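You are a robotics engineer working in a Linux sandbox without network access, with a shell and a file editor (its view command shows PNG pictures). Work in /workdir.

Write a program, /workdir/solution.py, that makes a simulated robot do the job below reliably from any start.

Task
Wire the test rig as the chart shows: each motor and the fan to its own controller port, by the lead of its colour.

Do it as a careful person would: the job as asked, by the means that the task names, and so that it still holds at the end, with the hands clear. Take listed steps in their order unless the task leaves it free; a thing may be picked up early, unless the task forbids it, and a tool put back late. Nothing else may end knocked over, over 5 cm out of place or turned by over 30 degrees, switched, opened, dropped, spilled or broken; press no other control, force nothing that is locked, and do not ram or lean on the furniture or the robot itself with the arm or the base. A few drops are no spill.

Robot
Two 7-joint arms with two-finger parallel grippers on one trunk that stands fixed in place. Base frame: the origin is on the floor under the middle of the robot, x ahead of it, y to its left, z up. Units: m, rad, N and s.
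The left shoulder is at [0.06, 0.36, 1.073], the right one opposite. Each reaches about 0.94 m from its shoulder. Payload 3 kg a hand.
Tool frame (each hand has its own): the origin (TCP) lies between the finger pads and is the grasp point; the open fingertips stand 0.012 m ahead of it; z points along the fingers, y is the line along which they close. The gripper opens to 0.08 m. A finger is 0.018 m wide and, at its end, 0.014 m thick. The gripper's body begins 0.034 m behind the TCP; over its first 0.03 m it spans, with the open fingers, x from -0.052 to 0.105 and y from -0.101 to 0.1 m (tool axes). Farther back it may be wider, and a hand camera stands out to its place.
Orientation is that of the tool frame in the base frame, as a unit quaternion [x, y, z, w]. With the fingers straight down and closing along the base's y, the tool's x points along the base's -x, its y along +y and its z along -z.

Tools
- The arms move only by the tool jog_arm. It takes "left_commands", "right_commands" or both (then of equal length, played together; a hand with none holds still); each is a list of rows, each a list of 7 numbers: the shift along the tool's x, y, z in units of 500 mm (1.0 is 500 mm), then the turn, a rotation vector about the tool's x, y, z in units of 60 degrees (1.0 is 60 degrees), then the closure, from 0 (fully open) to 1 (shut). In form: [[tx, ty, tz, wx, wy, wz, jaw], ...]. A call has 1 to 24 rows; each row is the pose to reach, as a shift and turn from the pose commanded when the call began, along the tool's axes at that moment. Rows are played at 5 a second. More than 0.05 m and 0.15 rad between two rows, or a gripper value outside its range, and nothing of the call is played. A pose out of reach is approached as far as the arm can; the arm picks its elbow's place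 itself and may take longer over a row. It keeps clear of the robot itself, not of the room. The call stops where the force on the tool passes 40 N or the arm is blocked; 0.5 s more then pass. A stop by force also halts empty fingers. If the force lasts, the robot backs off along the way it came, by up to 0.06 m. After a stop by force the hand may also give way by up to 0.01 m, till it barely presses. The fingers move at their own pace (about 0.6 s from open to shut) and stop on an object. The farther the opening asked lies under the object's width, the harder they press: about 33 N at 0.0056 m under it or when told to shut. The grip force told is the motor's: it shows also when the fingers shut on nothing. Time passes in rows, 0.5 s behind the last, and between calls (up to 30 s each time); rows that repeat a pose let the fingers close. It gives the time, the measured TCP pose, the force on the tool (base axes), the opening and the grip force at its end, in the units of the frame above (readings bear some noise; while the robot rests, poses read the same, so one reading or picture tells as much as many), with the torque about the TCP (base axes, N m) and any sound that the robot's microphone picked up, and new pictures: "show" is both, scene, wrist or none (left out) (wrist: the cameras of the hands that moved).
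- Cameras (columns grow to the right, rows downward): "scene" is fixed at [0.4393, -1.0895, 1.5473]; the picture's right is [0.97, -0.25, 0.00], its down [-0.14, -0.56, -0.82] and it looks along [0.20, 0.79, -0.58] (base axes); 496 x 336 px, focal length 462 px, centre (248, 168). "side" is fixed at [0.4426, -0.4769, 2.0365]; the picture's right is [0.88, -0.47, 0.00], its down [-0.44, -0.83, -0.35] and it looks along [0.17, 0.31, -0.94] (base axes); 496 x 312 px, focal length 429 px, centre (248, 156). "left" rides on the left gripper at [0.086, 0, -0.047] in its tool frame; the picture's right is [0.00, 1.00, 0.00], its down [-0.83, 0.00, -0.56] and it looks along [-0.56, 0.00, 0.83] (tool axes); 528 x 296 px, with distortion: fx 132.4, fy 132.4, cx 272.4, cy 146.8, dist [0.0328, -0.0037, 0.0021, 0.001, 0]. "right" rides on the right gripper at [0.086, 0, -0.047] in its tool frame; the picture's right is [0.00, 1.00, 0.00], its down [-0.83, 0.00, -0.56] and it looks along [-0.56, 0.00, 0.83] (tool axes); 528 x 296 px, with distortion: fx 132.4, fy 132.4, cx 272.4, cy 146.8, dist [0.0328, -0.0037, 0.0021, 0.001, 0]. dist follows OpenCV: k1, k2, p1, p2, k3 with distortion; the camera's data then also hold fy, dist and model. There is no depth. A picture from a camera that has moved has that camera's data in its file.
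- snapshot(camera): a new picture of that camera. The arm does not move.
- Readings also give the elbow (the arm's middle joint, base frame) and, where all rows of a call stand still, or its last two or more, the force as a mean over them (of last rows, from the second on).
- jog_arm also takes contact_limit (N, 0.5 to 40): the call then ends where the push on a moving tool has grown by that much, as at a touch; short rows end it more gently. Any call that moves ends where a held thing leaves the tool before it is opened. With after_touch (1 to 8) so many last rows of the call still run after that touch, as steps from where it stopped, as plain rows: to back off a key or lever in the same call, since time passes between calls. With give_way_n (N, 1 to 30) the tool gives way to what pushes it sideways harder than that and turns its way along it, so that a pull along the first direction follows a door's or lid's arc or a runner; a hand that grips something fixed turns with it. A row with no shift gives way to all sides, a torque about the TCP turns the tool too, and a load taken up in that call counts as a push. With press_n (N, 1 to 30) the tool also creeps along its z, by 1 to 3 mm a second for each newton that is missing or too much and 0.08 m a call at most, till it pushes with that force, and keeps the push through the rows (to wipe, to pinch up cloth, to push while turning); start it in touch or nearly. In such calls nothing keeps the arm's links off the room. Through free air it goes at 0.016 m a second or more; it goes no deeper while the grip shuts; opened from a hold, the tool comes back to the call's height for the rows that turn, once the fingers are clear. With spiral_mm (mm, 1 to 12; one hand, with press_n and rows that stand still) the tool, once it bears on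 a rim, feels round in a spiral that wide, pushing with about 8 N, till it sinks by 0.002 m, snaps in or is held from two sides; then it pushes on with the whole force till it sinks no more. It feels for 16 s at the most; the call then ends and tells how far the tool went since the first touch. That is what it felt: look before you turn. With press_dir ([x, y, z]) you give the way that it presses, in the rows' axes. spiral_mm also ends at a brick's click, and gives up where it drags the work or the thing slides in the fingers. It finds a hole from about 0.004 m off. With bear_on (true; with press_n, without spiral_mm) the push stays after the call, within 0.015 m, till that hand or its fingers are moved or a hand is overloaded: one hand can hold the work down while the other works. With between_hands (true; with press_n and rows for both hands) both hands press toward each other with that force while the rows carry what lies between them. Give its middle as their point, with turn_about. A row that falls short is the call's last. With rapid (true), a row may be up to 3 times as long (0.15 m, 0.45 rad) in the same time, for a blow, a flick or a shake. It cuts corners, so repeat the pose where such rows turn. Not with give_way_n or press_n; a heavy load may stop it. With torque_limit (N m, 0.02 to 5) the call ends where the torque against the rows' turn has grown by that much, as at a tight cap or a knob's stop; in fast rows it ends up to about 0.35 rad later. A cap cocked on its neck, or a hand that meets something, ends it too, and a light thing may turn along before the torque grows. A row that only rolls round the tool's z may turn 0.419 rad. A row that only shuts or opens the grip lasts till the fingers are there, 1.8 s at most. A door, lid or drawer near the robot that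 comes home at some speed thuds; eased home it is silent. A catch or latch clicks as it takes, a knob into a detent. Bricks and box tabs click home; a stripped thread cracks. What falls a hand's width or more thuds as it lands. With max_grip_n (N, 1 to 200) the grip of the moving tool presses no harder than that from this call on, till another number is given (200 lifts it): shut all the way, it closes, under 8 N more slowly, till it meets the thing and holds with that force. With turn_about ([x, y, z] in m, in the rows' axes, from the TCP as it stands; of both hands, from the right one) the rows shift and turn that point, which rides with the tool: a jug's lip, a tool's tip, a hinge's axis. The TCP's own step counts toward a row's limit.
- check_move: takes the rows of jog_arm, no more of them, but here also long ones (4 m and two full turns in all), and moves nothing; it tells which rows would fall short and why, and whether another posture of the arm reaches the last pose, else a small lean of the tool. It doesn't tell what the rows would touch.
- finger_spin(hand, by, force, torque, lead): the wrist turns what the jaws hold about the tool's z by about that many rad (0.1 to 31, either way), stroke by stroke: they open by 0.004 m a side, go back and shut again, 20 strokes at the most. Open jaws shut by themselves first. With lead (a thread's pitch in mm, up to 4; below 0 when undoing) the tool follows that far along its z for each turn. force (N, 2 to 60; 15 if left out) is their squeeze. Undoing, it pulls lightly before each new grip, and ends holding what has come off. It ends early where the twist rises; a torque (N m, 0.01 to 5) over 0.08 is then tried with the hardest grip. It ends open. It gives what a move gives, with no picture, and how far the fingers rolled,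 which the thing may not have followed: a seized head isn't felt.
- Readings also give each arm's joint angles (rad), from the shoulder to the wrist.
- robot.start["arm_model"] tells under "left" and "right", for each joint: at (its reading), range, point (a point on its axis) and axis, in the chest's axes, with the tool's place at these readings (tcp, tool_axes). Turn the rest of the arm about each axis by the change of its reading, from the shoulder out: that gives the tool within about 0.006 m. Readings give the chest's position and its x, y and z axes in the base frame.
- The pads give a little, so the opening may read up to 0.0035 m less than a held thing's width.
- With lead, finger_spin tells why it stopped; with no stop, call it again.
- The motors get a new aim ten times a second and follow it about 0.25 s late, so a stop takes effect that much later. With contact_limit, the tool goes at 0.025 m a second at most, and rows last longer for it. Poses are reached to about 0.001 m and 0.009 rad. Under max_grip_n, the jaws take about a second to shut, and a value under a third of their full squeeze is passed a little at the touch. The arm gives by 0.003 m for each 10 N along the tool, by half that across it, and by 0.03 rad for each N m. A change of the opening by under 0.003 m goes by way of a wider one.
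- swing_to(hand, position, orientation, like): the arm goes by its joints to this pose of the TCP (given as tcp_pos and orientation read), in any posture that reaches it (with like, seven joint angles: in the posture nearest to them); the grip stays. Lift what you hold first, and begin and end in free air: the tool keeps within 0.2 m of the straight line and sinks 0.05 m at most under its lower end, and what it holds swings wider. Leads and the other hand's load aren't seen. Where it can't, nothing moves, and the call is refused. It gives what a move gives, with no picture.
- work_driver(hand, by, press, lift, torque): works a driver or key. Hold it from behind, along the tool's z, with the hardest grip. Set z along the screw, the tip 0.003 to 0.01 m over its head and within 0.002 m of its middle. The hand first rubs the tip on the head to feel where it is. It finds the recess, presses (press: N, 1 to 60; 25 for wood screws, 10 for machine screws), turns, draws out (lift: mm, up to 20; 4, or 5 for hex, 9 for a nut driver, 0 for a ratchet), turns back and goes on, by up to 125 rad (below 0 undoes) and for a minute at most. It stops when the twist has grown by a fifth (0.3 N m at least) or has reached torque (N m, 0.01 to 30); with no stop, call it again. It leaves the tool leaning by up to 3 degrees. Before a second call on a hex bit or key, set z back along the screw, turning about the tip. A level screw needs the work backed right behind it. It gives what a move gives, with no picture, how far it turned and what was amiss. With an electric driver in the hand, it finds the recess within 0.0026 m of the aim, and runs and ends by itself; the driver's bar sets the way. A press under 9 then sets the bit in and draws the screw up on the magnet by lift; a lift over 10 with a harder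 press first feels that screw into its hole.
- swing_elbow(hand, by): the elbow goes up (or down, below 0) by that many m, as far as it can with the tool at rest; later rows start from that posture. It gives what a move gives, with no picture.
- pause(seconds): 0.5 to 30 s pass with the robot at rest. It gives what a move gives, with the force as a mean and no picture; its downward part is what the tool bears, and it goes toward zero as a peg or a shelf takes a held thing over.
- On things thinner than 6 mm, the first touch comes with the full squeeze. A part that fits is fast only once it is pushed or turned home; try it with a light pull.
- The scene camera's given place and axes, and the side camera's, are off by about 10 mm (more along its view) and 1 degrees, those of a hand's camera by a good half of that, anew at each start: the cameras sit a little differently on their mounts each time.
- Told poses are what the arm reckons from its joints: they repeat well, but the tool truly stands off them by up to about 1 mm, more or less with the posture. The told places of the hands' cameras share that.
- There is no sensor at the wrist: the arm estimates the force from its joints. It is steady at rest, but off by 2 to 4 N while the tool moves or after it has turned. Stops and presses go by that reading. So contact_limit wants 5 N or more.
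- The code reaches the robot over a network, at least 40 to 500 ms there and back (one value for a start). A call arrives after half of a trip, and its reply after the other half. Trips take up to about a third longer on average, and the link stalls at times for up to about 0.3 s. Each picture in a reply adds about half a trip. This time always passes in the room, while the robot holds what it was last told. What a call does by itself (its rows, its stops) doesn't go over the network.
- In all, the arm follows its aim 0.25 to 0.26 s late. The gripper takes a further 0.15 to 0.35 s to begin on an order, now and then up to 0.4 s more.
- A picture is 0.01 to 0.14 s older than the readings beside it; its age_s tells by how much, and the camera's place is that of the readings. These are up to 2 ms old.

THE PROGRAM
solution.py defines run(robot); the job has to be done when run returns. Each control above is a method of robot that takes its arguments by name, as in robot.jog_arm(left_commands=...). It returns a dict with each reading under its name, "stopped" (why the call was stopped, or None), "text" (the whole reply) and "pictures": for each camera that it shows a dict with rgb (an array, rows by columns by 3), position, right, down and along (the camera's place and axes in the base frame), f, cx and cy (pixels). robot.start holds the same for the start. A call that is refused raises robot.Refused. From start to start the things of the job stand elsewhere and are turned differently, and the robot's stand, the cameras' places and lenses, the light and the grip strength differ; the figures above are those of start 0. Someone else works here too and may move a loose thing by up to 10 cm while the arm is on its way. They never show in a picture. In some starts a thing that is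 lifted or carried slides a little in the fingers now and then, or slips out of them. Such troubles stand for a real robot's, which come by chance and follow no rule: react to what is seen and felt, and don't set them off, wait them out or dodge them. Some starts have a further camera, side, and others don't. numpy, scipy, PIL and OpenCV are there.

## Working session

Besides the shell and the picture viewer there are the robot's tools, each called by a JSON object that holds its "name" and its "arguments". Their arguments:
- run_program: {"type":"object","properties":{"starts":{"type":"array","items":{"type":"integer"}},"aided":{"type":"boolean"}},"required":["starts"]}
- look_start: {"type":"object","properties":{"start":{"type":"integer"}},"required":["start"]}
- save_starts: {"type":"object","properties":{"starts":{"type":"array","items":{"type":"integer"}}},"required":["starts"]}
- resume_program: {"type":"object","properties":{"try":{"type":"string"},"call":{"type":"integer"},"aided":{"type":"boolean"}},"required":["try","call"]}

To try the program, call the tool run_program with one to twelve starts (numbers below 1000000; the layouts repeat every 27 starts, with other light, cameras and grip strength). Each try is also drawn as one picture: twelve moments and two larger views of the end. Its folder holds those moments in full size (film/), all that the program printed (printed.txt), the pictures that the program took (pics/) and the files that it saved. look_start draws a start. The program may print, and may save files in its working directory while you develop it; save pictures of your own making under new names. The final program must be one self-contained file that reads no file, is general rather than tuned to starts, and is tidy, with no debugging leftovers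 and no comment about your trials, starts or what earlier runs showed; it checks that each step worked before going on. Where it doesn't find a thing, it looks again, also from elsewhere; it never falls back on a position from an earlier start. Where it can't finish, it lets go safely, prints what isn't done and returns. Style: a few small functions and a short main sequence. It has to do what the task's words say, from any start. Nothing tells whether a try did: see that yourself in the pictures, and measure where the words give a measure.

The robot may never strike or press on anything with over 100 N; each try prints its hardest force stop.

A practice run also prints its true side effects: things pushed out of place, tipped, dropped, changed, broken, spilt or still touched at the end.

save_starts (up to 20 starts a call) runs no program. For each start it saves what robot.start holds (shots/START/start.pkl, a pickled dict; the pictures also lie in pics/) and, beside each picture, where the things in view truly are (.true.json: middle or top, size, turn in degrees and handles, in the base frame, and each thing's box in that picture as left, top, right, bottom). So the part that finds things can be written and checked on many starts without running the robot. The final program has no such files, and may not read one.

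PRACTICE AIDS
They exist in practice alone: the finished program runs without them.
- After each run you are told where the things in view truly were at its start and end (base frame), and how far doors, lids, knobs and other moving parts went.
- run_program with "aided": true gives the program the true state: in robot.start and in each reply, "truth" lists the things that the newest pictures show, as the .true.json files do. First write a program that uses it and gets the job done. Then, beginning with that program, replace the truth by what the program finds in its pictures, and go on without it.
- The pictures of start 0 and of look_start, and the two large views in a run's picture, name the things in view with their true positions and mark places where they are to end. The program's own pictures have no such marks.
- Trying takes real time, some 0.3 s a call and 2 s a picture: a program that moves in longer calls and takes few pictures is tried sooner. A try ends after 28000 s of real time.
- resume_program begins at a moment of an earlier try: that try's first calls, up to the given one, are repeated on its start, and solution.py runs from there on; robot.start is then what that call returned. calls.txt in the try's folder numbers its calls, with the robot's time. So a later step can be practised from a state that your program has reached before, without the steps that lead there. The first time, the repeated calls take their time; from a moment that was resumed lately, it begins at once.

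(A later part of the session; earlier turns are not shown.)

```bash
cd /workdir && sed -n 930,1344p solution.py
```

```text
        self.opening = (0.013 if behind else 0.022) + 0.02 * abs(skew)
        self.entry = turn((place.yaw + skew) * UP) @ [*entry, 0]
        self.exit = pull * (place.p - plug.p) * [1, 1, 0] / behind if pull else self.entry
        self.skim = 0.012 * (1 + abs(place.R[2, 0])) if entry[1] else 0.003
        self.way_in = [self.hand.shifted(self.skim * UP + by) for by in (self.entry, 0)]
        self.way_out = [self.hand.shifted(0.003 * UP + by) for by in (0, self.exit)] if pull else self.way_in[::-1]
        self.load = np.linspace(place.p, plug.place([PLUG_NOSE - 0.004, 0, 0]), 12)
        self.effort = (5 * behind + abs(skew) + (20 * np.hypot(*entry)) ** 2 + 3 * pull
                       + 0.1 * stance[0] + 0.5 * (TILT - stance[1]) + 3 * abs(stance[2]))

    def clutter(self, others):
        """How much the other leads, given as points, are in the way of the fingers and of what they lift."""
        tips = self.hand.place(FINGERTIPS)
        sole = Pose([*tips.mean(0)[:2], tips[:, 2].min()], turn(self.hand.yaw * UP))
        size = np.array([0.013, self.opening / 2 + 0.016])
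        at_grip, at_entry, at_exit = (np.clip((size - abs(sole.local(others - by)[:, :2])).min(1) / 0.005, 0, 1)
                                      for by in (0, self.entry, 0.7 * self.exit))
        gaps = np.linalg.norm(((others - self.exit)[:, None] - self.load)[..., :2], axis=2).min(1)
        rise = others[:, 2] - sole.p[2]
        pinched = np.interp(rise, [-0.002, 0.002, self.skim + 0.002, self.skim + 0.005], [0.1, 1, 1, 0.1])
        lifted = (gaps < 0.009) & (others[:, 2] > self.load[:, 2].mean())
        return (0.064 * at_grip @ pinched + 0.048 * at_entry @ (rise > self.skim - 0.002)
                + 0.008 * at_exit @ (rise > 0) + 0.08 * lifted.sum())

    def hand_for(self, spot, partner):
        """The pose of the hand that lays the plug on that spot."""
        if self.behind:
            place = place_on(cord_between(spot, partner)[0], self.behind - PLUG_NOSE)
            spot = Pose([*place.p[:2], spot.p[2]], place.R)
        return spot @ self.hold


def slack_pull(errand, place, behind, pull):
    """As much of a pull at this place of the cord as does not drag the lead's other plug."""
    pulls = np.linspace(0, pull, 12)
    spans = np.linalg.norm(place.p + np.outer(pulls / behind, place.p - errand.plug.p) - errand.partner.p, axis=1)
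    return pulls[spans <= max(CORD_LENGTH + 0.01 - behind, spans[0])].max()


def grip_places(errand, views):
    """Places to take a lead: the pose, the distance behind the plug's middle, the pull that frees the
    plug from the rig and from cords that cross over it, and the cost of those that cross farther back."""
    under = passes_under(views, errand.colour, errand.trace)
    at_rig = errand.rig.frame.local(errand.trace[0])[0] + 0.015

    def links(length):
        return 1.5 * sum(map(errand.link_cost, {colour for at, colour in under.items() if at > length}))

    if not errand.hidden:
        yield errand.plug, 0, 0, links(0.028)
    for length in (0.05, 0.06, 0.07, 0.085, 0.105, 0.125, 0.145, 0.165, 0.19):
        place, behind = place_on(errand.trace, length), errand.unseen + length - PLUG_NOSE
        stretch = place.place([[0.004, 0, 0], [-0.004, 0, 0]])
        sightings = sum((view.sees(stretch) & view.shows([errand.colour], stretch)).all() for view in views)
        if length + 0.01 < 0.001 * len(errand.trace) and sightings >= min(2, len(views)):
            place.p[2] = max(errand.rig.rest_z, place.p[2] - 0.002)
            pull = errand.unseen + max(0, at_rig, *(at + 0.01 for at in under if at < length))
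            yield place, behind, slack_pull(errand, place, behind, pull), links(length)


def grips_on(errand, views):
    """Cost and grip for each sensible way to take the plug that the views show."""
    others = other_leads(views, errand.rig, errand.colour, errand.trace[:150].mean(0))
    for (place, behind, pull, links), stance, skew in product(grip_places(errand, views), STANCES, SKEWS):
        least = np.inf
        for entry in ENTRIES:
            grip = Grip(errand.plug, place, behind, stance, skew * (1.8 if behind else 1), entry, pull)
            clutter = grip.clutter(others)
            if clutter < least:
                yield grip.effort + clutter + links, grip
            least = min(least, clutter)
            if clutter < 0.1:
                break


def can_visit(arm, filled, *hands):
    """Whether the arm can come down to each of these poses in turn without touching the rig."""
    if any(arm.rig.hits(hand.place(HAND), filled, 0.003).any() for hand in hands):
        return False
    path = [pose for hand in hands for pose in (hand.shifted(LIFT), hand, hand.shifted(LIFT))]
    return arm.linkage.follow(arm.joints, *path) is not None


# ---------------------------------------------------------------- handling a plug

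def holds(arm, width):
    """Whether the fingers are shut on something of this width; their pads give by a millimetre."""
    return abs(arm.width + 0.001 - width) < 0.0011


def lower(arm, *way):
    """Come straight down to a pose and go on through further ones, gently; False if something is in the way."""
    arm.move(way[0].shifted(0.02 * UP), step=0.015, dwell=1)
    arm.move(*way, step=0.004, dwell=1, contact_limit=8)
    return np.linalg.norm(arm.pose.p - way[-1].p) < 0.0035


def take(arm, grip):
    arm.opening = grip.opening
    arm.move(arm.pose.shifted(0.01 * UP), grip.hand.shifted(grip.entry + LIFT))
    down = lower(arm, *grip.way_in, grip.hand)
    if not down:
        raise Trouble("something is in the fingers' way")
    arm.grip(0)
    caught = 0.0012 < arm.width < 0.0045 if grip.behind else holds(arm, PLUG_WIDTH) or holds(arm, PLUG_HEIGHT)
    if not caught:
        raise Trouble("the fingers did not shut on the lead alone")


def carry(arm, *goals):
    width = arm.width
    if not arm.move(*goals, step=0.02, contact_limit=12) or arm.width < max(width / 3, 0.0006):
        raise Trouble("the plug was lost or held back on the way")


def lift_out(arm, grip):
    """Draw a gripped plug out from under other cords, then take it up and back, clear of the rig."""
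    if grip.exit.any():
        arm.move(*grip.way_out, step=0.01, contact_limit=7)
    raised = Pose([*arm.pose.p[:2], grip.hand.p[2]] + LIFT, grip.hand.R)
    depth = arm.rig.frame.local(raised.p)[0]
    carry(arm, raised, raised.shifted(-max(0, depth + 0.045) * arm.rig.frame.R[:, 0]))


def let_go(arm):
    """Open a little among the leads and wide above them; rising towards the rig slackens a caught cord."""
    arm.grip(max(arm.width + 0.002, 0.024))
    slack = np.clip(-0.07 - arm.rig.frame.local(arm.pose.p)[0], 0, 0.025) * arm.rig.frame.R[:, 0]
    arm.move(arm.pose.shifted(0.4 * LIFT), arm.pose.shifted(LIFT + slack), step=0.02)
    arm.grip(0.05)


def lay_down(arm, hand, way):
    """Put the plug on the bench; if it is held by its broad sides, tip it over that way to lie flat."""
    carry(arm, hand.shifted(LIFT))
    lower(arm, hand)
    if holds(arm, PLUG_HEIGHT):
        arm.grip(0.03)
        raised = arm.pose.shifted(0.006 * UP)
        arm.move(raised, raised.nudged([0, 0.028 * way, 0, 0, 0, 0]), step=0.005, contact_limit=8)
    let_go(arm)


def let_go_safely(arm):
    """Set down whatever the fingers hold, right where they are."""
    if arm.opening == 0 and arm.width > 0.001:
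        drop = arm.pose.p[2] - arm.rig.rest_z - HOLD.p[2]
        arm.shift(-max(0, drop - 0.002) * UP, step=0.004, contact_limit=6)
    let_go(arm)


def withdraw(arm):
    arm.move(arm.pose.shifted(0.035 * UP), watch_pose(arm))
    if abs(arm.joints - arm.posture).max() > 0.15:
        arm.swing(watch_pose(arm), arm.posture)


def sits_well(arm, colour):
    """Whether a plug of this colour lies between the fingers, with no other cord across it."""
    view = arm.look()
    plug = arm.pose @ HOLD.inverse()
    top = view.shows([colour], plug.place(lattice(np.linspace(-0.009, 0.009, 10), [-0.004, 0, 0.004], [0.0065])))
    return holds(arm, PLUG_WIDTH) and top.mean() > 0.25 and covering(view, colour, plug) < 0.1


def strain(arm, by):
    """Load the held plug along its socket, 3 N for each millimetre, and ease off; returns how far it went."""
    before, ahead = arm.pose.p, arm.rig.frame.R[:, 0]
    arm.shift(by * ahead, step=0.003, dwell=2)
    went = (arm.pose.p - before) @ ahead
    arm.shift((max(went, 0) - by) * ahead)
    return went


def has_latched(arm):
    """Try the held plug with a pull too light to undo its latch."""
    return strain(arm, -0.0023) > -0.001


def push_home(arm):
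    """Feel the plug into the socket ahead of it; True if it clicks and stays."""
    for force in (20, 27):
        start, ahead = arm.pose.p, arm.rig.frame.R[:, 0] @ arm.pose.R
        arm.play([arm.pose] * 3, press_n=force, spiral_mm=5, press_dir=ahead.tolist())
        if "snap" in arm.heard:
            return has_latched(arm)
        if np.linalg.norm(arm.pose.p - start) < 0.007:
            break
    return False


def plug_in(arm, errand):
    """Take the held plug to its socket; False if it is still in the hand afterwards."""
    hand, ahead = arm.rig.seats[errand.socket] @ HOLD, arm.rig.frame.R[:, 0]
    over = hand.shifted(0.024 * UP - 0.028 * ahead)
    carry(arm, over)
    if not sits_well(arm, errand.colour):
        return False
    arm.move(hand.shifted(0.002 * UP - 0.018 * ahead), hand.shifted(-0.012 * ahead), step=0.005, contact_limit=9)
    if arm.width > PLUG_WIDTH / 2 and arm.pose.p[2] < hand.p[2] + 0.003 and push_home(arm):
        let_go(arm)
        return True
    carry(arm, arm.pose.shifted(-0.014 * ahead), over)
    return False


def reseat(arm, socket):
    """Press home a plug that is in its socket and try its latch; draw it out if it will not hold."""
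    seat = arm.rig.seats[socket].nudged([-0.002, 0, 0, 0, 0, 0])
    take(arm, Grip(seat, seat))
    strain(arm, 0.007)
    if not (has_latched(arm) or push_home(arm)):
        carry(arm, arm.pose.shifted(-0.06 * seat.R[:, 0]))
        raise Trouble("the plug does not latch")
    let_go(arm)


# ---------------------------------------------------------------- the job

# Places (x, y outwards) to look from, one after the other, and the least score of a plug seen by then.
LOOKOUTS = [(0.63, 0.17, 1.2), (0.56, 0.20, 1.2), (0.66, 0.13, 1.2), (0.62, 0.36, 1.2), (0.59, 0.13, 0.95)]
MOST_STEPS, MOST_SETBACKS = 75, 9


class Job:
    """What is known of the wiring so far, and the choice of the next thing to do."""

    def __init__(self, arms):
        self.arms, self.rig = arms, arms[0].rig
        self.sockets = set(range(len(self.rig.seats)))
        self.filled, self.latched = set(), set()
        self.views, self.errands = [], []
        self.tries, self.setbacks, self.used_spots = Counter(), Counter(), defaultdict(list)
        self.bad_hands, self.laid_ready = [], None

    def look_over(self):
        """Find the filled sockets and the loose plugs, from further places while one is missing."""
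        self.views, sightings, were_filled = [], defaultdict(list), self.filled
        for x, y, least_score in LOOKOUTS:
            for arm in self.arms:
                arm.move(watch_pose(arm, x, y))
                self.views.append(arm.look())
            self.filled = filled_sockets(self.views, self.rig) & set(self.tries)
            self.errands = []
            for colour in HUES:
                for view in self.views[-2:]:
                    sightings[colour] += loose_plugs(view, self.rig, self.filled | were_filled, colour)
                plugs = best_plugs(sightings[colour], len(self.rig.pair(colour) - self.filled), least_score)
                self.errands += errands_for(self.rig, self.filled, colour, plugs)
            if len(self.errands) + len(self.filled) == len(self.sockets):
                break
        self.latched &= self.filled
        for errand in self.errands:
            errand.follow_cord(self.views[:2])
        for errand in self.errands:
            errand.lies_on = {rival.colour for rival in self.rivals(errand)
                              if lies_on(self.views[:2], errand.trace, rival.trace)}

    def view_of(self, errand):
        return min(self.views, key=lambda view: np.linalg.norm(view.camera.p - errand.plug.p))

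    def rivals(self, errand):
        return [other for other in self.errands if other.colour != errand.colour]

    def obstacles(self, colour):
        return sum(errand.hinders(colour) for errand in self.errands)

    def wiring_cost(self, errand):
        """Wiring a plug now is bad where it would bury other plugs, drag other leads or twist its own."""
        seat = self.rig.seats[errand.socket]
        cord, lack = cord_between(seat, errand.partner)
        gaps = np.array([nearest_pair(cord[:, :2], rival.plug.p[None, :2])[0] for rival in self.rivals(errand)])
        buries = any(np.linalg.norm(seat.local(other.plug.p)[:2] / [0.06, 0.04]) < 1
                     for other in self.errands if other.socket != errand.socket)
        to_others = self.obstacles(errand.colour) + 5 * buries + np.exp(-(gaps / 0.03) ** 2).sum()
        to_itself = 8 * lack + 20 * errand.twist(seat) + 5 * (errand.partner.p - errand.plug.p) @ seat.R[:, 0]
        begun = 2 * len(self.rig.pair(errand.colour) & self.filled) + (errand.socket == self.laid_ready)
        return to_others + to_itself - begun - 0.3 * len(errand.lies_on)

    def aside_cost(self, errand):
        """Laying a plug aside pays where it lies free and little else holds up the lead that it hinders."""
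        rivals = self.rivals(errand)
        left_over = [self.obstacles(rival.colour) - errand.hinders(rival.colour)
                     for rival in rivals if errand.hinders(rival.colour) > 0.5]
        return (ASIDE_COST + 0.3 * min(left_over, default=30) + 2 * len(self.used_spots[errand.socket])
                + UPSET_COST * sum(errand.colour in rival.lies_on for rival in rivals)
                + 10 * max(0, 0.12 + self.rig.seats[errand.socket].local(errand.plug.p)[0]))

    def cost(self, errand):
        """Drawing a plug out by its cord is the last resort, and the next thing after three setbacks."""
        if errand.hidden:
            cost = -5 if self.setbacks[errand.socket] % 4 == 3 else 100
        else:
            cost = 5 * covering(self.view_of(errand), errand.colour, errand.plug)
            cost += self.aside_cost(errand) if errand.aside else self.wiring_cost(errand)
        return cost + 0.25 * self.tries[errand.socket] ** 2

    def options(self):
        ends = {socket: self.rig.seats[socket] for socket in self.filled}
        for errand in self.errands:
            ends[errand.socket] = errand.plug
            yield from (errand, replace(errand, aside=True))
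        for socket in self.sockets - self.filled:
            for other in self.rig.pair(self.rig.colours[socket]) & set(ends) - {socket}:
                yield Errand(self.rig, socket, None, ends[other], hidden=True)

    def find_spot(self, arm, errand, grip, spots):
        """The first good spot where the arm can lay the plug down with this grip, or None."""
        for spot, share in product(spots[:1] + spots[5:60:10], (0.2, 0.5, 0.75)):
            spot = spot.nudged([0, 0, 0, 0, 0, share * errand.plug.yaw])
            if can_visit(arm, self.filled, grip.hand, grip.hand_for(spot, errand.partner)):
                return spot
        return None

    def plan(self, arm, errand, views):
        """A cost, a grip, whether the plug can go straight in with it, and a spot to lay it otherwise."""
        rivals = self.rivals(errand) if errand.aside else []
        spots = resting_places(errand, self.views[:2], self.used_spots[errand.socket], rivals)
        grips = []
        for cost, grip in grips_on(errand, views):
            failures = sum(np.linalg.norm(grip.hand.p - hand.p) < 0.008 for hand in self.bad_hands)
            grips.append((cost + failures + 0.7 * (not errand.aside and not grip.can_plug_in), grip))
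        reachable = ((cost, grip) for cost, grip in sorted(grips, key=lambda pair: pair[0])
                     if can_visit(arm, self.filled, grip.way_in[0], grip.hand, grip.way_out[-1]))
        for cost, grip in islice(reachable, 12):
            spot = self.find_spot(arm, errand, grip, spots)
            straight_in = (grip.can_plug_in and not errand.aside
                           and can_visit(arm, self.filled, grip.hand, arm.rig.seats[errand.socket] @ HOLD))
            if straight_in or spot:
                return cost + (not straight_in), grip, straight_in, spot or errand.plug
        return np.inf, None, False, None

    def choose(self):
        for errand in sorted(self.options(), key=self.cost):
            errand.follow_cord(self.views)
            middle = errand.plug.p[1] + self.rig.seats[errand.socket].p[1]
            costs = [self.plan(arm, errand, [self.view_of(errand)])[0] - 2 * arm.side * middle for arm in self.arms]
            if min(costs) < np.inf:
                arm = self.arms[np.argmin(costs)]
                return arm, replace(errand, rig=arm.rig)
        raise Trouble("no loose plug is in sight and within reach")

    def attend(self, arm, errand):
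        """Put the plug in, or else lay it down out of the way or where that can be done next time."""
        views = close_views(arm, errand.plug)
        if not errand.hidden:
            errand.plug = measure_plug(views, arm.rig, self.filled, errand.colour, errand.plug.p)
        errand.follow_cord(views + self.views * errand.hidden)
        _, grip, straight_in, spot = self.plan(arm, errand, views)
        if grip is None:
            raise Trouble(f"the {errand.colour} plug cannot be gripped")
        self.bad_hands.append(grip.hand)
        take(arm, grip)
        lift_out(arm, grip)
        self.bad_hands.pop()
        if straight_in and holds(arm, PLUG_WIDTH) and plug_in(arm, errand):
            self.filled.add(errand.socket)
            return
        lay_down(arm, grip.hand_for(spot, errand.partner), (-1) ** self.tries[errand.socket])
        self.used_spots[errand.socket].append(spot)
        self.laid_ready = None if errand.aside else errand.socket

    @contextmanager
    def turn_of(self, arm, socket):
        """Clear the way for one arm's work on a socket, and bring it back empty-handed whatever happens."""
        if self.tries.total() >= MOST_STEPS or self.setbacks[socket] >= MOST_SETBACKS:
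            raise Trouble("too many tries have failed")
        self.tries[socket] += 1
        self.laid_ready = None
        for other in set(self.arms) - {arm}:
            other.move(park_pose(other))
        try:
            yield
            self.setbacks[socket] = 0
        except Trouble:
            self.setbacks[socket] += 1
            let_go_safely(arm)
        withdraw(arm)

    def wire_one(self):
        self.latched.clear()
        arm, errand = self.choose()
        with self.turn_of(arm, errand.socket):
            self.attend(arm, errand)

    def try_latches(self):
        """Work on one lead can prise another's plug loose, so each is tried again once all are in."""
        for socket in sorted(self.filled - self.latched):
            arm = max(self.arms, key=lambda arm: arm.side * self.rig.seats[socket].p[1])
            with self.turn_of(arm, socket):
                reseat(arm, socket)
                self.latched.add(socket)

    def undone(self):
        sockets = self.sockets - self.filled or self.sockets - self.latched
        return [colour for colour in HUES if self.rig.pair(colour) & sockets]


def run(robot):
    arms = [Arm(robot, "left"), Arm(robot, "right")]
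    undone = list(HUES)
    try:
        survey(robot, arms)
        job = Job(arms)
        job.look_over()
        while undone := job.undone():
            if job.filled == job.sockets:
                job.try_latches()
            else:
                job.wire_one()
            job.look_over()
    except Trouble as trouble:
        print(f"Not wired: {', '.join(undone)} ({trouble}).")
    for arm in arms:
        arm.move(park_pose(arm))
```

{"name": "run_program", "arguments": {"starts": [128,129,130,138,142,143,146,149,151,158,159,160], "aided": false}}

```text
start 128: the program ran to its end; ended at 786 s after 496 calls; force stops 0; side effects: none; picture: runs/020_start128/film.png
truly, at the start (base frame, m): red lead middle [0.58, 0.153, 0.743]; red plug middle [0.674, 0.196, 0.746], turned -94.0 degrees; red plug middle [0.667, 0.096, 0.746], turned -94.0 degrees; blue lead middle [0.528, 0.021, 0.741]; blue plug middle [0.626, 0.054, 0.746], turned -100.0 degrees; blue plug middle [0.609, -0.044, 0.746], turned -100.0 degrees; yellow lead middle [0.643, -0.06, 0.743]; yellow plug middle [0.718, 0.003, 0.746], turned -73.0 degrees; yellow plug middle [0.747, -0.093, 0.746], turned -73.0 degrees; green lead middle [0.553, -0.159, 0.742]; green plug middle [0.652, -0.127, 0.746], turned -101.0 degrees; green plug middle [0.633, -0.225, 0.747], turned -101.0 degrees; orange lead middle [0.627, -0.264, 0.743]; orange plug middle [0.731, -0.269, 0.746], turned -121.0 degrees; orange plug middle [0.679, -0.354, 0.746], turned -121.0 degrees
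truly, at the end (base frame, m): red lead middle [0.695, 0.141, 0.755]; red plug middle [0.783, 0.21, 0.77], turned -90.0 degrees; red plug middle [0.782, 0.071, 0.77], turned -90.0 degrees; blue lead middle [0.693, 0.082, 0.756]; blue plug middle [0.782, 0.14, 0.77], turned -90.0 degrees; blue plug middle [0.782, 0.023, 0.77], turned -91.0 degrees; yellow lead middle [0.699, -0.1, 0.755]; yellow plug middle [0.782, -0.025, 0.77], turned -90.0 degrees; yellow plug middle [0.782, -0.19, 0.77], turned -91.0 degrees; green lead middle [0.7, -0.164, 0.758]; green plug middle [0.782, -0.073, 0.77], turned -90.0 degrees; green plug middle [0.782, -0.255, 0.77], turned -91.0 degrees; orange lead middle [0.703, -0.22, 0.757]; orange plug middle [0.782, -0.121, 0.77], turned -90.0 degrees; orange plug middle [0.782, -0.32, 0.77], turned -90.0 degrees

start 129: the program ran to its end; ended at 807 s after 499 calls; force stops 0; side effects: none; picture: runs/020_start129/film.png
truly, at the start (base frame, m): red lead middle [0.598, 0.32, 0.744]; red plug middle [0.706, 0.312, 0.746], turned -124.0 degrees; red plug middle [0.633, 0.216, 0.747], turned -134.0 degrees; blue lead middle [0.608, 0.216, 0.743]; blue plug middle [0.711, 0.213, 0.746], turned -122.0 degrees; blue plug middle [0.662, 0.125, 0.746], turned -121.0 degrees; yellow lead middle [0.62, 0.043, 0.743]; yellow plug middle [0.724, 0.035, 0.746], turned -123.0 degrees; yellow plug middle [0.669, -0.049, 0.746], turned -123.0 degrees; green lead middle [0.671, -0.08, 0.743]; green plug middle [0.764, -0.032, 0.746], turned -91.0 degrees; green plug middle [0.762, -0.132, 0.746], turned -91.0 degrees; orange lead middle [0.609, -0.303, 0.743]; orange plug middle [0.692, -0.24, 0.746], turned -81.0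 degrees; orange plug middle [0.707, -0.339, 0.746], turned -81.0 degrees
truly, at the end (base frame, m): red lead middle [0.694, 0.191, 0.758]; red plug middle [0.782, 0.26, 0.77], turned -90.0 degrees; red plug middle [0.782, 0.121, 0.77], turned -90.0 degrees; blue lead middle [0.693, 0.132, 0.756]; blue plug middle [0.782, 0.19, 0.77], turned -90.0 degrees; blue plug middle [0.782, 0.073, 0.77], turned -90.0 degrees; yellow lead middle [0.698, -0.057, 0.756]; yellow plug middle [0.782, 0.025, 0.77], turned -90.0 degrees; yellow plug middle [0.782, -0.14, 0.771], turned -90.0 degrees; green lead middle [0.701, -0.114, 0.755]; green plug middle [0.782, -0.023, 0.77], turned -90.0 degrees; green plug middle [0.782, -0.205, 0.77], turned -90.0 degrees; orange lead middle [0.703, -0.17, 0.76]; orange plug middle [0.783, -0.071, 0.77], turned -90.0 degrees; orange plug middle [0.782, -0.27, 0.77], turned -90.0 degrees

start 130: the program ran to its end; ended at 1236 s after 632 calls; force stops 0; side effects: none; picture: runs/020_start130/film.png
truly, at the start (base frame, m): red lead middle [0.554, 0.117, 0.742]; red plug middle [0.643, 0.171, 0.746], turned -87.0 degrees; red plug middle [0.647, 0.071, 0.746], turned -87.0 degrees; blue lead middle [0.555, -0.016, 0.743]; blue plug middle [0.652, 0.023, 0.746], turned -97.0 degrees; blue plug middle [0.64, -0.076, 0.747], turned -97.0 degrees; yellow lead middle [0.657, -0.093, 0.743]; yellow plug middle [0.75, -0.046, 0.746], turned -92.0 degrees; yellow plug middle [0.746, -0.146, 0.746], turned -92.0 degrees; green lead middle [0.601, -0.285, 0.743]; green plug middle [0.693, -0.237, 0.746], turned -91.0 degrees; green plug middle [0.691, -0.337, 0.746], turned -91.0 degrees; orange lead middle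 [0.676, -0.466, 0.743]; orange plug middle [0.747, -0.389, 0.746], turned -71.0 degrees; orange plug middle [0.779, -0.484, 0.746], turned -71.0 degrees
truly, at the end (base frame, m): red lead middle [0.695, 0.041, 0.757]; red plug middle [0.782, 0.11, 0.771], turned -90.0 degrees; red plug middle [0.782, -0.029, 0.77], turned -91.0 degrees; blue lead middle [0.693, -0.018, 0.758]; blue plug middle [0.782, 0.04, 0.77], turned -90.0 degrees; blue plug middle [0.782, -0.077, 0.771], turned -91.0 degrees; yellow lead middle [0.698, -0.207, 0.757]; yellow plug middle [0.782, -0.125, 0.771], turned -90.0 degrees; yellow plug middle [0.782, -0.29, 0.77], turned -90.0 degrees; green lead middle [0.701, -0.264, 0.757]; green plug middle [0.782, -0.173, 0.77], turned -90.0 degrees; green plug middle [0.782, -0.355, 0.77], turned -90.0 degrees; orange lead middle [0.703, -0.32, 0.758]; orange plug middle [0.782, -0.221, 0.77], turned -90.0 degrees; orange plug middle [0.782, -0.42, 0.77], turned -90.0 degrees

start 138: the program ran to its end; ended at 798 s after 497 calls; force stops 0; side effects: none; picture: runs/020_start138/film.png
truly, at the start (base frame, m): red lead middle [0.64, 0.344, 0.743]; red plug middle [0.712, 0.42, 0.746], turned -72.0 degrees; red plug middle [0.743, 0.325, 0.746], turned -72.0 degrees; blue lead middle [0.552, 0.081, 0.742]; blue plug middle [0.638, 0.14, 0.746], turned -84.0 degrees; blue plug middle [0.648, 0.04, 0.746], turned -84.0 degrees; yellow lead middle [0.681, 0.11, 0.743]; yellow plug middle [0.749, 0.18, 0.746], turned -80.0 degrees; yellow plug middle [0.767, 0.082, 0.746], turned -79.0 degrees; green lead middle [0.63, 0.003, 0.745]; green plug middle [0.728, 0.025, 0.746], turned -104.0 degrees; green plug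 middle [0.704, -0.072, 0.746], turned -104.0 degrees; orange lead middle [0.547, -0.163, 0.742]; orange plug middle [0.625, -0.094, 0.746], turned -78.0 degrees; orange plug middle [0.647, -0.192, 0.746], turned -78.0 degrees
truly, at the end (base frame, m): red lead middle [0.695, 0.24, 0.756]; red plug middle [0.783, 0.31, 0.77], turned -90.0 degrees; red plug middle [0.783, 0.171, 0.77], turned -90.0 degrees; blue lead middle [0.693, 0.181, 0.758]; blue plug middle [0.783, 0.24, 0.77], turned -90.0 degrees; blue plug middle [0.782, 0.123, 0.771], turned -90.0 degrees; yellow lead middle [0.706, -0.009, 0.76]; yellow plug middle [0.782, 0.074, 0.77], turned -90.0 degrees; yellow plug middle [0.782, -0.09, 0.77], turned -90.0 degrees; green lead middle [0.702, -0.061, 0.756]; green plug middle [0.782, 0.027, 0.77], turned -90.0 degrees; green plug middle [0.782, -0.155, 0.77], turned -90.0 degrees; orange lead middle [0.703, -0.121, 0.758]; orange plug middle [0.782, -0.021, 0.77], turned -90.0 degrees; orange plug middle [0.782, -0.22, 0.77], turned -90.0 degrees

start 142: the program ran to its end; ended at 954 s after 473 calls; force stops 0; side effects: none; picture: runs/020_start142/film.png
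truly, at the start (base frame, m): red lead middle [0.663, 0.249, 0.743]; red plug middle [0.767, 0.262, 0.746], turned -112.0 degrees; red plug middle [0.73, 0.169, 0.746], turned -112.0 degrees; blue lead middle [0.597, 0.03, 0.744]; blue plug middle [0.676, 0.098, 0.746], turned -79.0 degrees; blue plug middle [0.697, 0.0, 0.747], turned -79.0 degrees; yellow lead middle [0.675, 0.001, 0.743]; yellow plug middle [0.773, 0.038, 0.746], turned -98.0 degrees; yellow plug middle [0.759, -0.061, 0.746], turned -98.0 degrees; green lead middle [0.635, -0.146, 0.743]; green plug middle [0.739, -0.14, 0.746], turned -115.0 degrees; green plug middle [0.697, -0.23, 0.746], turned -115.0 degrees; orange lead middle [0.633, -0.378, 0.743]; orange plug middle [0.726, -0.33, 0.746], turned -92.0 degrees; orange plug middle [0.723, -0.43, 0.746], turned -92.0 degrees
truly, at the end (base frame, m): red lead middle [0.695, 0.091, 0.758]; red plug middle [0.782, 0.16, 0.77], turned -90.0 degrees; red plug middle [0.782, 0.021, 0.77], turned -90.0 degrees; blue lead middle [0.693, 0.032, 0.756]; blue plug middle [0.782, 0.09, 0.77], turned -90.0 degrees; blue plug middle [0.782, -0.027, 0.77], turned -90.0 degrees; yellow lead middle [0.697, -0.157, 0.759]; yellow plug middle [0.782, -0.075, 0.77], turned -90.0 degrees; yellow plug middle [0.782, -0.24, 0.77], turned -90.0 degrees; green lead middle [0.701, -0.214, 0.756]; green plug middle [0.782, -0.123, 0.77], turned -90.0 degrees; green plug middle [0.782, -0.305, 0.77], turned -90.0 degrees; orange lead middle [0.703, -0.27, 0.759]; orange plug middle [0.782, -0.171, 0.77], turned -90.0 degrees; orange plug middle [0.782, -0.37, 0.77], turned -90.0 degrees

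start 143: the program ran to its end; ended at 975 s after 497 calls; force stops 0; side effects: none; picture: runs/020_start143/film.png
truly, at the start (base frame, m): red lead middle [0.522, 0.119, 0.742]; red plug middle [0.609, 0.177, 0.746], turned -85.0 degrees; red plug middle [0.617, 0.077, 0.746], turned -84.0 degrees; blue lead middle [0.56, 0.049, 0.743]; blue plug middle [0.628, 0.126, 0.746], turned -75.0 degrees; blue plug middle [0.668, 0.012, 0.747], turned -85.0 degrees; yellow lead middle [0.651, -0.002, 0.743]; yellow plug middle [0.714, 0.081, 0.746], turned -68.0 degrees; yellow plug middle [0.755, -0.01, 0.746], turned -65.0 degrees; green lead middle [0.654, -0.189, 0.743]; green plug middle [0.742, -0.132, 0.746], turned -84.0 degrees; green plug middle [0.748, -0.232, 0.746], turned -87.0 degrees; orange lead middle [0.635, -0.23, 0.744]; orange plug middle [0.731, -0.191, 0.746], turned -96.0 degrees; orange plug middle [0.72, -0.29, 0.746], turned -96.0 degrees
truly, at the end (base frame, m): red lead middle [0.695, 0.14, 0.756]; red plug middle [0.782, 0.21, 0.77], turned -90.0 degrees; red plug middle [0.782, 0.071, 0.77], turned -90.0 degrees; blue lead middle [0.693, 0.08, 0.757]; blue plug middle [0.782, 0.14, 0.771], turned -90.0 degrees; blue plug middle [0.782, 0.023, 0.77], turned -90.0 degrees; yellow lead middle [0.697, -0.108, 0.759]; yellow plug middle [0.782, -0.025, 0.77], turned -89.0 degrees; yellow plug middle [0.782, -0.19, 0.77], turned -90.0 degrees; green lead middle [0.701, -0.164, 0.755]; green plug middle [0.782, -0.073, 0.77], turned -90.0 degrees; green plug middle [0.782, -0.255, 0.77], turned -90.0 degrees; orange lead middle [0.703, -0.22, 0.758]; orange plug middle [0.782, -0.121, 0.77], turned -90.0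 degrees; orange plug middle [0.782, -0.32, 0.77], turned -90.0 degrees

start 146: the program ran to its end; ended at 799 s after 471 calls; force stops 0; side effects: none; picture: runs/020_start146/film.png
truly, at the start (base frame, m): red lead middle [0.548, 0.208, 0.742]; red plug middle [0.605, 0.295, 0.746], turned -62.0 degrees; red plug middle [0.652, 0.207, 0.747], turned -62.0 degrees; blue lead middle [0.523, 0.1, 0.741]; blue plug middle [0.617, 0.146, 0.746], turned -93.0 degrees; blue plug middle [0.612, 0.046, 0.746], turned -93.0 degrees; yellow lead middle [0.673, 0.201, 0.743]; yellow plug middle [0.773, 0.229, 0.746], turned -103.0 degrees; yellow plug middle [0.751, 0.132, 0.746], turned -103.0 degrees; green lead middle [0.564, -0.106, 0.743]; green plug middle [0.631, -0.026, 0.746], turned -69.0 degrees; green plug middle [0.667, -0.12, 0.746], turned -69.0 degrees; orange lead middle [0.583, -0.213, 0.743]; orange plug middle [0.687, -0.21, 0.746], turned -117.0 degrees; orange plug middle [0.642, -0.299, 0.746], turned -117.0 degrees
truly, at the end (base frame, m): red lead middle [0.695, 0.241, 0.757]; red plug middle [0.782, 0.31, 0.77], turned -90.0 degrees; red plug middle [0.782, 0.171, 0.77], turned -90.0 degrees; blue lead middle [0.693, 0.182, 0.756]; blue plug middle [0.782, 0.24, 0.77], turned -90.0 degrees; blue plug middle [0.782, 0.123, 0.77], turned -90.0 degrees; yellow lead middle [0.697, -0.008, 0.76]; yellow plug middle [0.782, 0.075, 0.771], turned -90.0 degrees; yellow plug middle [0.783, -0.09, 0.77], turned -90.0 degrees; green lead middle [0.701, -0.064, 0.755]; green plug middle [0.782, 0.027, 0.77], turned -90.0 degrees; green plug middle [0.782, -0.155, 0.77], turned -90.0 degrees; orange lead middle [0.703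, -0.12, 0.758]; orange plug middle [0.783, -0.021, 0.77], turned -90.0 degrees; orange plug middle [0.782, -0.22, 0.77], turned -90.0 degrees

start 149: the program ran to its end; ended at 1067 s after 614 calls; force stops 0; side effects: none; picture: runs/020_start149/film.png
truly, at the start (base frame, m): red lead middle [0.683, 0.281, 0.743]; red plug middle [0.787, 0.276, 0.746], turned -121.0 degrees; red plug middle [0.735, 0.191, 0.746], turned -121.0 degrees; blue lead middle [0.63, -0.019, 0.743]; blue plug middle [0.705, 0.054, 0.746], turned -75.0 degrees; blue plug middle [0.732, -0.043, 0.746], turned -75.0 degrees; yellow lead middle [0.657, -0.038, 0.745]; yellow plug middle [0.751, 0.012, 0.746], turned -96.0 degrees; yellow plug middle [0.741, -0.088, 0.746], turned -96.0 degrees; green lead middle [0.576, -0.142, 0.743]; green plug middle [0.664, -0.086, 0.746], turned -86.0 degrees; green plug middle [0.671, -0.186, 0.746], turned -86.0 degrees; orange lead middle [0.632, -0.337, 0.743]; orange plug middle [0.719, -0.279, 0.746], turned -85.0 degrees; orange plug middle [0.727, -0.379, 0.746], turned -85.0 degrees
truly, at the end (base frame, m): red lead middle [0.695, 0.14, 0.755]; red plug middle [0.782, 0.209, 0.77], turned -90.0 degrees; red plug middle [0.782, 0.07, 0.77], turned -90.0 degrees; blue lead middle [0.693, 0.081, 0.757]; blue plug middle [0.782, 0.14, 0.77], turned -90.0 degrees; blue plug middle [0.782, 0.023, 0.77], turned -90.0 degrees; yellow lead middle [0.7, -0.113, 0.757]; yellow plug middle [0.782, -0.025, 0.77], turned -90.0 degrees; yellow plug middle [0.782, -0.19, 0.77], turned -90.0 degrees; green lead middle [0.7, -0.165, 0.757]; green plug middle [0.782, -0.073, 0.77], turned -90.0 degrees; green plug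 middle [0.782, -0.255, 0.77], turned -91.0 degrees; orange lead middle [0.703, -0.221, 0.759]; orange plug middle [0.782, -0.121, 0.77], turned -90.0 degrees; orange plug middle [0.782, -0.32, 0.771], turned -90.0 degrees

start 151: the program ran to its end; ended at 859 s after 472 calls; force stops 0; side effects: none; picture: runs/020_start151/film.png
truly, at the start (base frame, m): red lead middle [0.641, 0.262, 0.743]; red plug middle [0.718, 0.333, 0.746], turned -76.0 degrees; red plug middle [0.742, 0.236, 0.746], turned -76.0 degrees; blue lead middle [0.576, 0.043, 0.743]; blue plug middle [0.677, 0.065, 0.747], turned -108.0 degrees; blue plug middle [0.65, -0.033, 0.746], turned -108.0 degrees; yellow lead middle [0.67, 0.044, 0.743]; yellow plug middle [0.772, 0.065, 0.746], turned -107.0 degrees; yellow plug middle [0.743, -0.031, 0.746], turned -107.0 degrees; green lead middle [0.609, -0.157, 0.743]; green plug middle [0.714, -0.152, 0.746], turned -116.0 degrees; green plug middle [0.67, -0.242, 0.746], turned -116.0 degrees; orange lead middle [0.56, -0.382, 0.743]; orange plug middle [0.63, -0.305, 0.746], turned -71.0 degrees; orange plug middle [0.663, -0.399, 0.746], turned -71.0 degrees
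truly, at the end (base frame, m): red lead middle [0.695, 0.14, 0.758]; red plug middle [0.782, 0.21, 0.771], turned -90.0 degrees; red plug middle [0.782, 0.07, 0.77], turned -90.0 degrees; blue lead middle [0.693, 0.08, 0.756]; blue plug middle [0.782, 0.139, 0.77], turned -89.0 degrees; blue plug middle [0.782, 0.023, 0.77], turned -90.0 degrees; yellow lead middle [0.697, -0.108, 0.758]; yellow plug middle [0.782, -0.026, 0.77], turned -89.0 degrees; yellow plug middle [0.782, -0.19, 0.77], turned -90.0 degrees; green lead middle [0.701, -0.165, 0.755]; green plug middle [0.782, -0.074, 0.77], turned -90.0 degrees; green plug middle [0.782, -0.256, 0.77], turned -90.0 degrees; orange lead middle [0.703, -0.221, 0.757]; orange plug middle [0.782, -0.121, 0.77], turned -90.0 degrees; orange plug middle [0.782, -0.321, 0.77], turned -90.0 degrees

start 158: the program ran to its end; ended at 1077 s after 622 calls; force stops 0; side effects: none; picture: runs/020_start158/film.png
truly, at the start (base frame, m): red lead middle [0.657, 0.173, 0.743]; red plug middle [0.73, 0.248, 0.746], turned -72.0 degrees; red plug middle [0.76, 0.153, 0.746], turned -72.0 degrees; blue lead middle [0.567, -0.036, 0.743]; blue plug middle [0.668, -0.01, 0.746], turned -104.0 degrees; blue plug middle [0.643, -0.107, 0.746], turned -104.0 degrees; yellow lead middle [0.664, -0.051, 0.745]; yellow plug middle [0.752, -0.005, 0.746], turned -87.0 degrees; yellow plug middle [0.757, -0.105, 0.746], turned -87.0 degrees; green lead middle [0.597, -0.264, 0.743]; green plug middle [0.68, -0.201, 0.746], turned -82.0 degrees; green plug middle [0.695, -0.3, 0.746], turned -82.0 degrees; orange lead middle [0.669, -0.397, 0.743]; orange plug middle [0.773, -0.403, 0.746], turned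 -122.0 degrees; orange plug middle [0.72, -0.488, 0.746], turned -122.0 degrees
truly, at the end (base frame, m): red lead middle [0.695, 0.09, 0.756]; red plug middle [0.782, 0.16, 0.771], turned -90.0 degrees; red plug middle [0.782, 0.021, 0.77], turned -90.0 degrees; blue lead middle [0.693, 0.032, 0.759]; blue plug middle [0.782, 0.09, 0.771], turned -90.0 degrees; blue plug middle [0.782, -0.027, 0.771], turned -90.0 degrees; yellow lead middle [0.699, -0.152, 0.757]; yellow plug middle [0.782, -0.075, 0.77], turned -90.0 degrees; yellow plug middle [0.782, -0.24, 0.77], turned -90.0 degrees; green lead middle [0.7, -0.214, 0.756]; green plug middle [0.782, -0.123, 0.77], turned -90.0 degrees; green plug middle [0.782, -0.305, 0.77], turned -90.0 degrees; orange lead middle [0.703, -0.27, 0.757]; orange plug middle [0.782, -0.171, 0.77], turned -90.0 degrees; orange plug middle [0.782, -0.37, 0.77], turned -91.0 degrees

start 159: the program ran to its end; ended at 844 s after 491 calls; force stops 0; side effects: none; picture: runs/020_start159/film.png
truly, at the start (base frame, m): red lead middle [0.66, 0.254, 0.743]; red plug middle [0.728, 0.332, 0.746], turned -70.0 degrees; red plug middle [0.763, 0.238, 0.746], turned -70.0 degrees; blue lead middle [0.588, 0.022, 0.744]; blue plug middle [0.691, 0.041, 0.747], turned -108.0 degrees; blue plug middle [0.659, -0.056, 0.746], turned -109.0 degrees; yellow lead middle [0.654, 0.044, 0.743]; yellow plug middle [0.735, 0.109, 0.746], turned -80.0 degrees; yellow plug middle [0.752, 0.011, 0.746], turned -80.0 degrees; green lead middle [0.653, -0.174, 0.743]; green plug middle [0.739, -0.115, 0.746], turned -84.0 degrees; green plug middle [0.75, -0.214, 0.746], turned -84.0 degrees; orange lead middle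 [0.563, -0.301, 0.743]; orange plug middle [0.662, -0.27, 0.746], turned -102.0 degrees; orange plug middle [0.642, -0.368, 0.746], turned -102.0 degrees
truly, at the end (base frame, m): red lead middle [0.695, 0.14, 0.758]; red plug middle [0.783, 0.21, 0.77], turned -90.0 degrees; red plug middle [0.783, 0.071, 0.77], turned -90.0 degrees; blue lead middle [0.693, 0.082, 0.755]; blue plug middle [0.783, 0.14, 0.77], turned -90.0 degrees; blue plug middle [0.782, 0.023, 0.77], turned -90.0 degrees; yellow lead middle [0.697, -0.108, 0.754]; yellow plug middle [0.782, -0.025, 0.768], turned -89.0 degrees; yellow plug middle [0.782, -0.19, 0.77], turned -90.0 degrees; green lead middle [0.701, -0.164, 0.755]; green plug middle [0.782, -0.073, 0.77], turned -90.0 degrees; green plug middle [0.782, -0.255, 0.77], turned -90.0 degrees; orange lead middle [0.703, -0.22, 0.758]; orange plug middle [0.782, -0.121, 0.77], turned -89.0 degrees; orange plug middle [0.782, -0.32, 0.77], turned -90.0 degrees

start 160: the program ran to its end; ended at 880 s after 493 calls; force stops 0; side effects: none; picture: runs/020_start160/film.png
truly, at the start (base frame, m): red lead middle [0.635, 0.234, 0.743]; red plug middle [0.729, 0.279, 0.746], turned -93.0 degrees; red plug middle [0.724, 0.179, 0.746], turned -93.0 degrees; blue lead middle [0.585, -0.032, 0.744]; blue plug middle [0.679, 0.015, 0.747], turned -91.0 degrees; blue plug middle [0.675, -0.085, 0.746], turned -92.0 degrees; yellow lead middle [0.672, 0.039, 0.743]; yellow plug middle [0.772, 0.068, 0.746], turned -103.0 degrees; yellow plug middle [0.75, -0.03, 0.746], turned -103.0 degrees; green lead middle [0.588, -0.222, 0.743]; green plug middle [0.687, -0.187, 0.746], turned -99.0 degrees; green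 plug middle [0.671, -0.286, 0.746], turned -99.0 degrees; orange lead middle [0.709, -0.451, 0.743]; orange plug middle [0.753, -0.357, 0.746], turned -54.0 degrees; orange plug middle [0.812, -0.438, 0.746], turned -54.0 degrees
truly, at the end (base frame, m): red lead middle [0.695, 0.09, 0.756]; red plug middle [0.783, 0.16, 0.77], turned -90.0 degrees; red plug middle [0.782, 0.02, 0.77], turned -90.0 degrees; blue lead middle [0.693, 0.031, 0.757]; blue plug middle [0.782, 0.09, 0.77], turned -90.0 degrees; blue plug middle [0.782, -0.027, 0.77], turned -90.0 degrees; yellow lead middle [0.697, -0.157, 0.759]; yellow plug middle [0.782, -0.075, 0.77], turned -90.0 degrees; yellow plug middle [0.782, -0.24, 0.77], turned -90.0 degrees; green lead middle [0.701, -0.214, 0.755]; green plug middle [0.782, -0.123, 0.77], turned -90.0 degrees; green plug middle [0.782, -0.305, 0.77], turned -90.0 degrees; orange lead middle [0.703, -0.27, 0.758]; orange plug middle [0.782, -0.171, 0.771], turned -90.0 degrees; orange plug middle [0.782, -0.37, 0.77], turned -90.0 degrees
```

```bash
cd /workdir; for d in runs/020_*; do echo "$d: $(wc -c < $d/printed.txt) $(ls $d | tr '\n' ' ')"; done; sed -n 1,12p runs/020_start159/calls.txt; tail -5 runs/020_start159/calls.txt; ls runs/020_start159/film; ls runs/020_start159/pics | tail -5
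```

```text
runs/020_start128: 0 calls.txt film film.png pics printed.txt solution.py 
runs/020_start129: 0 calls.txt film film.png pics printed.txt solution.py 
runs/020_start130: 0 calls.txt film film.png pics printed.txt solution.py 
runs/020_start138: 0 calls.txt film film.png pics printed.txt solution.py 
runs/020_start142: 0 calls.txt film film.png pics printed.txt solution.py 
runs/020_start143: 0 calls.txt film film.png pics printed.txt solution.py 
runs/020_start146: 0 calls.txt film film.png pics printed.txt solution.py 
runs/020_start149: 0 calls.txt film film.png pics printed.txt solution.py 
runs/020_start151: 0 calls.txt film film.png pics printed.txt solution.py 
runs/020_start158: 0 calls.txt film film.png pics printed.txt solution.py 
runs/020_start159: 0 calls.txt film film.png pics printed.txt solution.py 
runs/020_start160: 0 calls.txt film film.png pics printed.txt solution.py 
1 2.5 s jog_arm
2 3.9 s swing_to
3 6.3 s jog_arm
4 7.8 s swing_to
5 11.2 s jog_arm
6 11.4 s snapshot
7 13.5 s jog_arm
8 13.7 s snapshot
9 15.3 s jog_arm
10 15.4 s snapshot
11 17.0 s jog_arm
12 17.2 s snapshot
487 837.3 s snapshot
488 838.3 s jog_arm
489 838.4 s snapshot
490 841.1 s jog_arm
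491 843.5 s jog_arm
00_0s.png
01_39s.png
02_68s.png
03_109s.png
04_135s.png
05_202s.png
06_259s.png
07_367s.png
08_455s.png
09_634s.png
10_744s.png
11_844s.png
400_right.png
538_left.json
538_left.png
540_right.json
540_right.png
```

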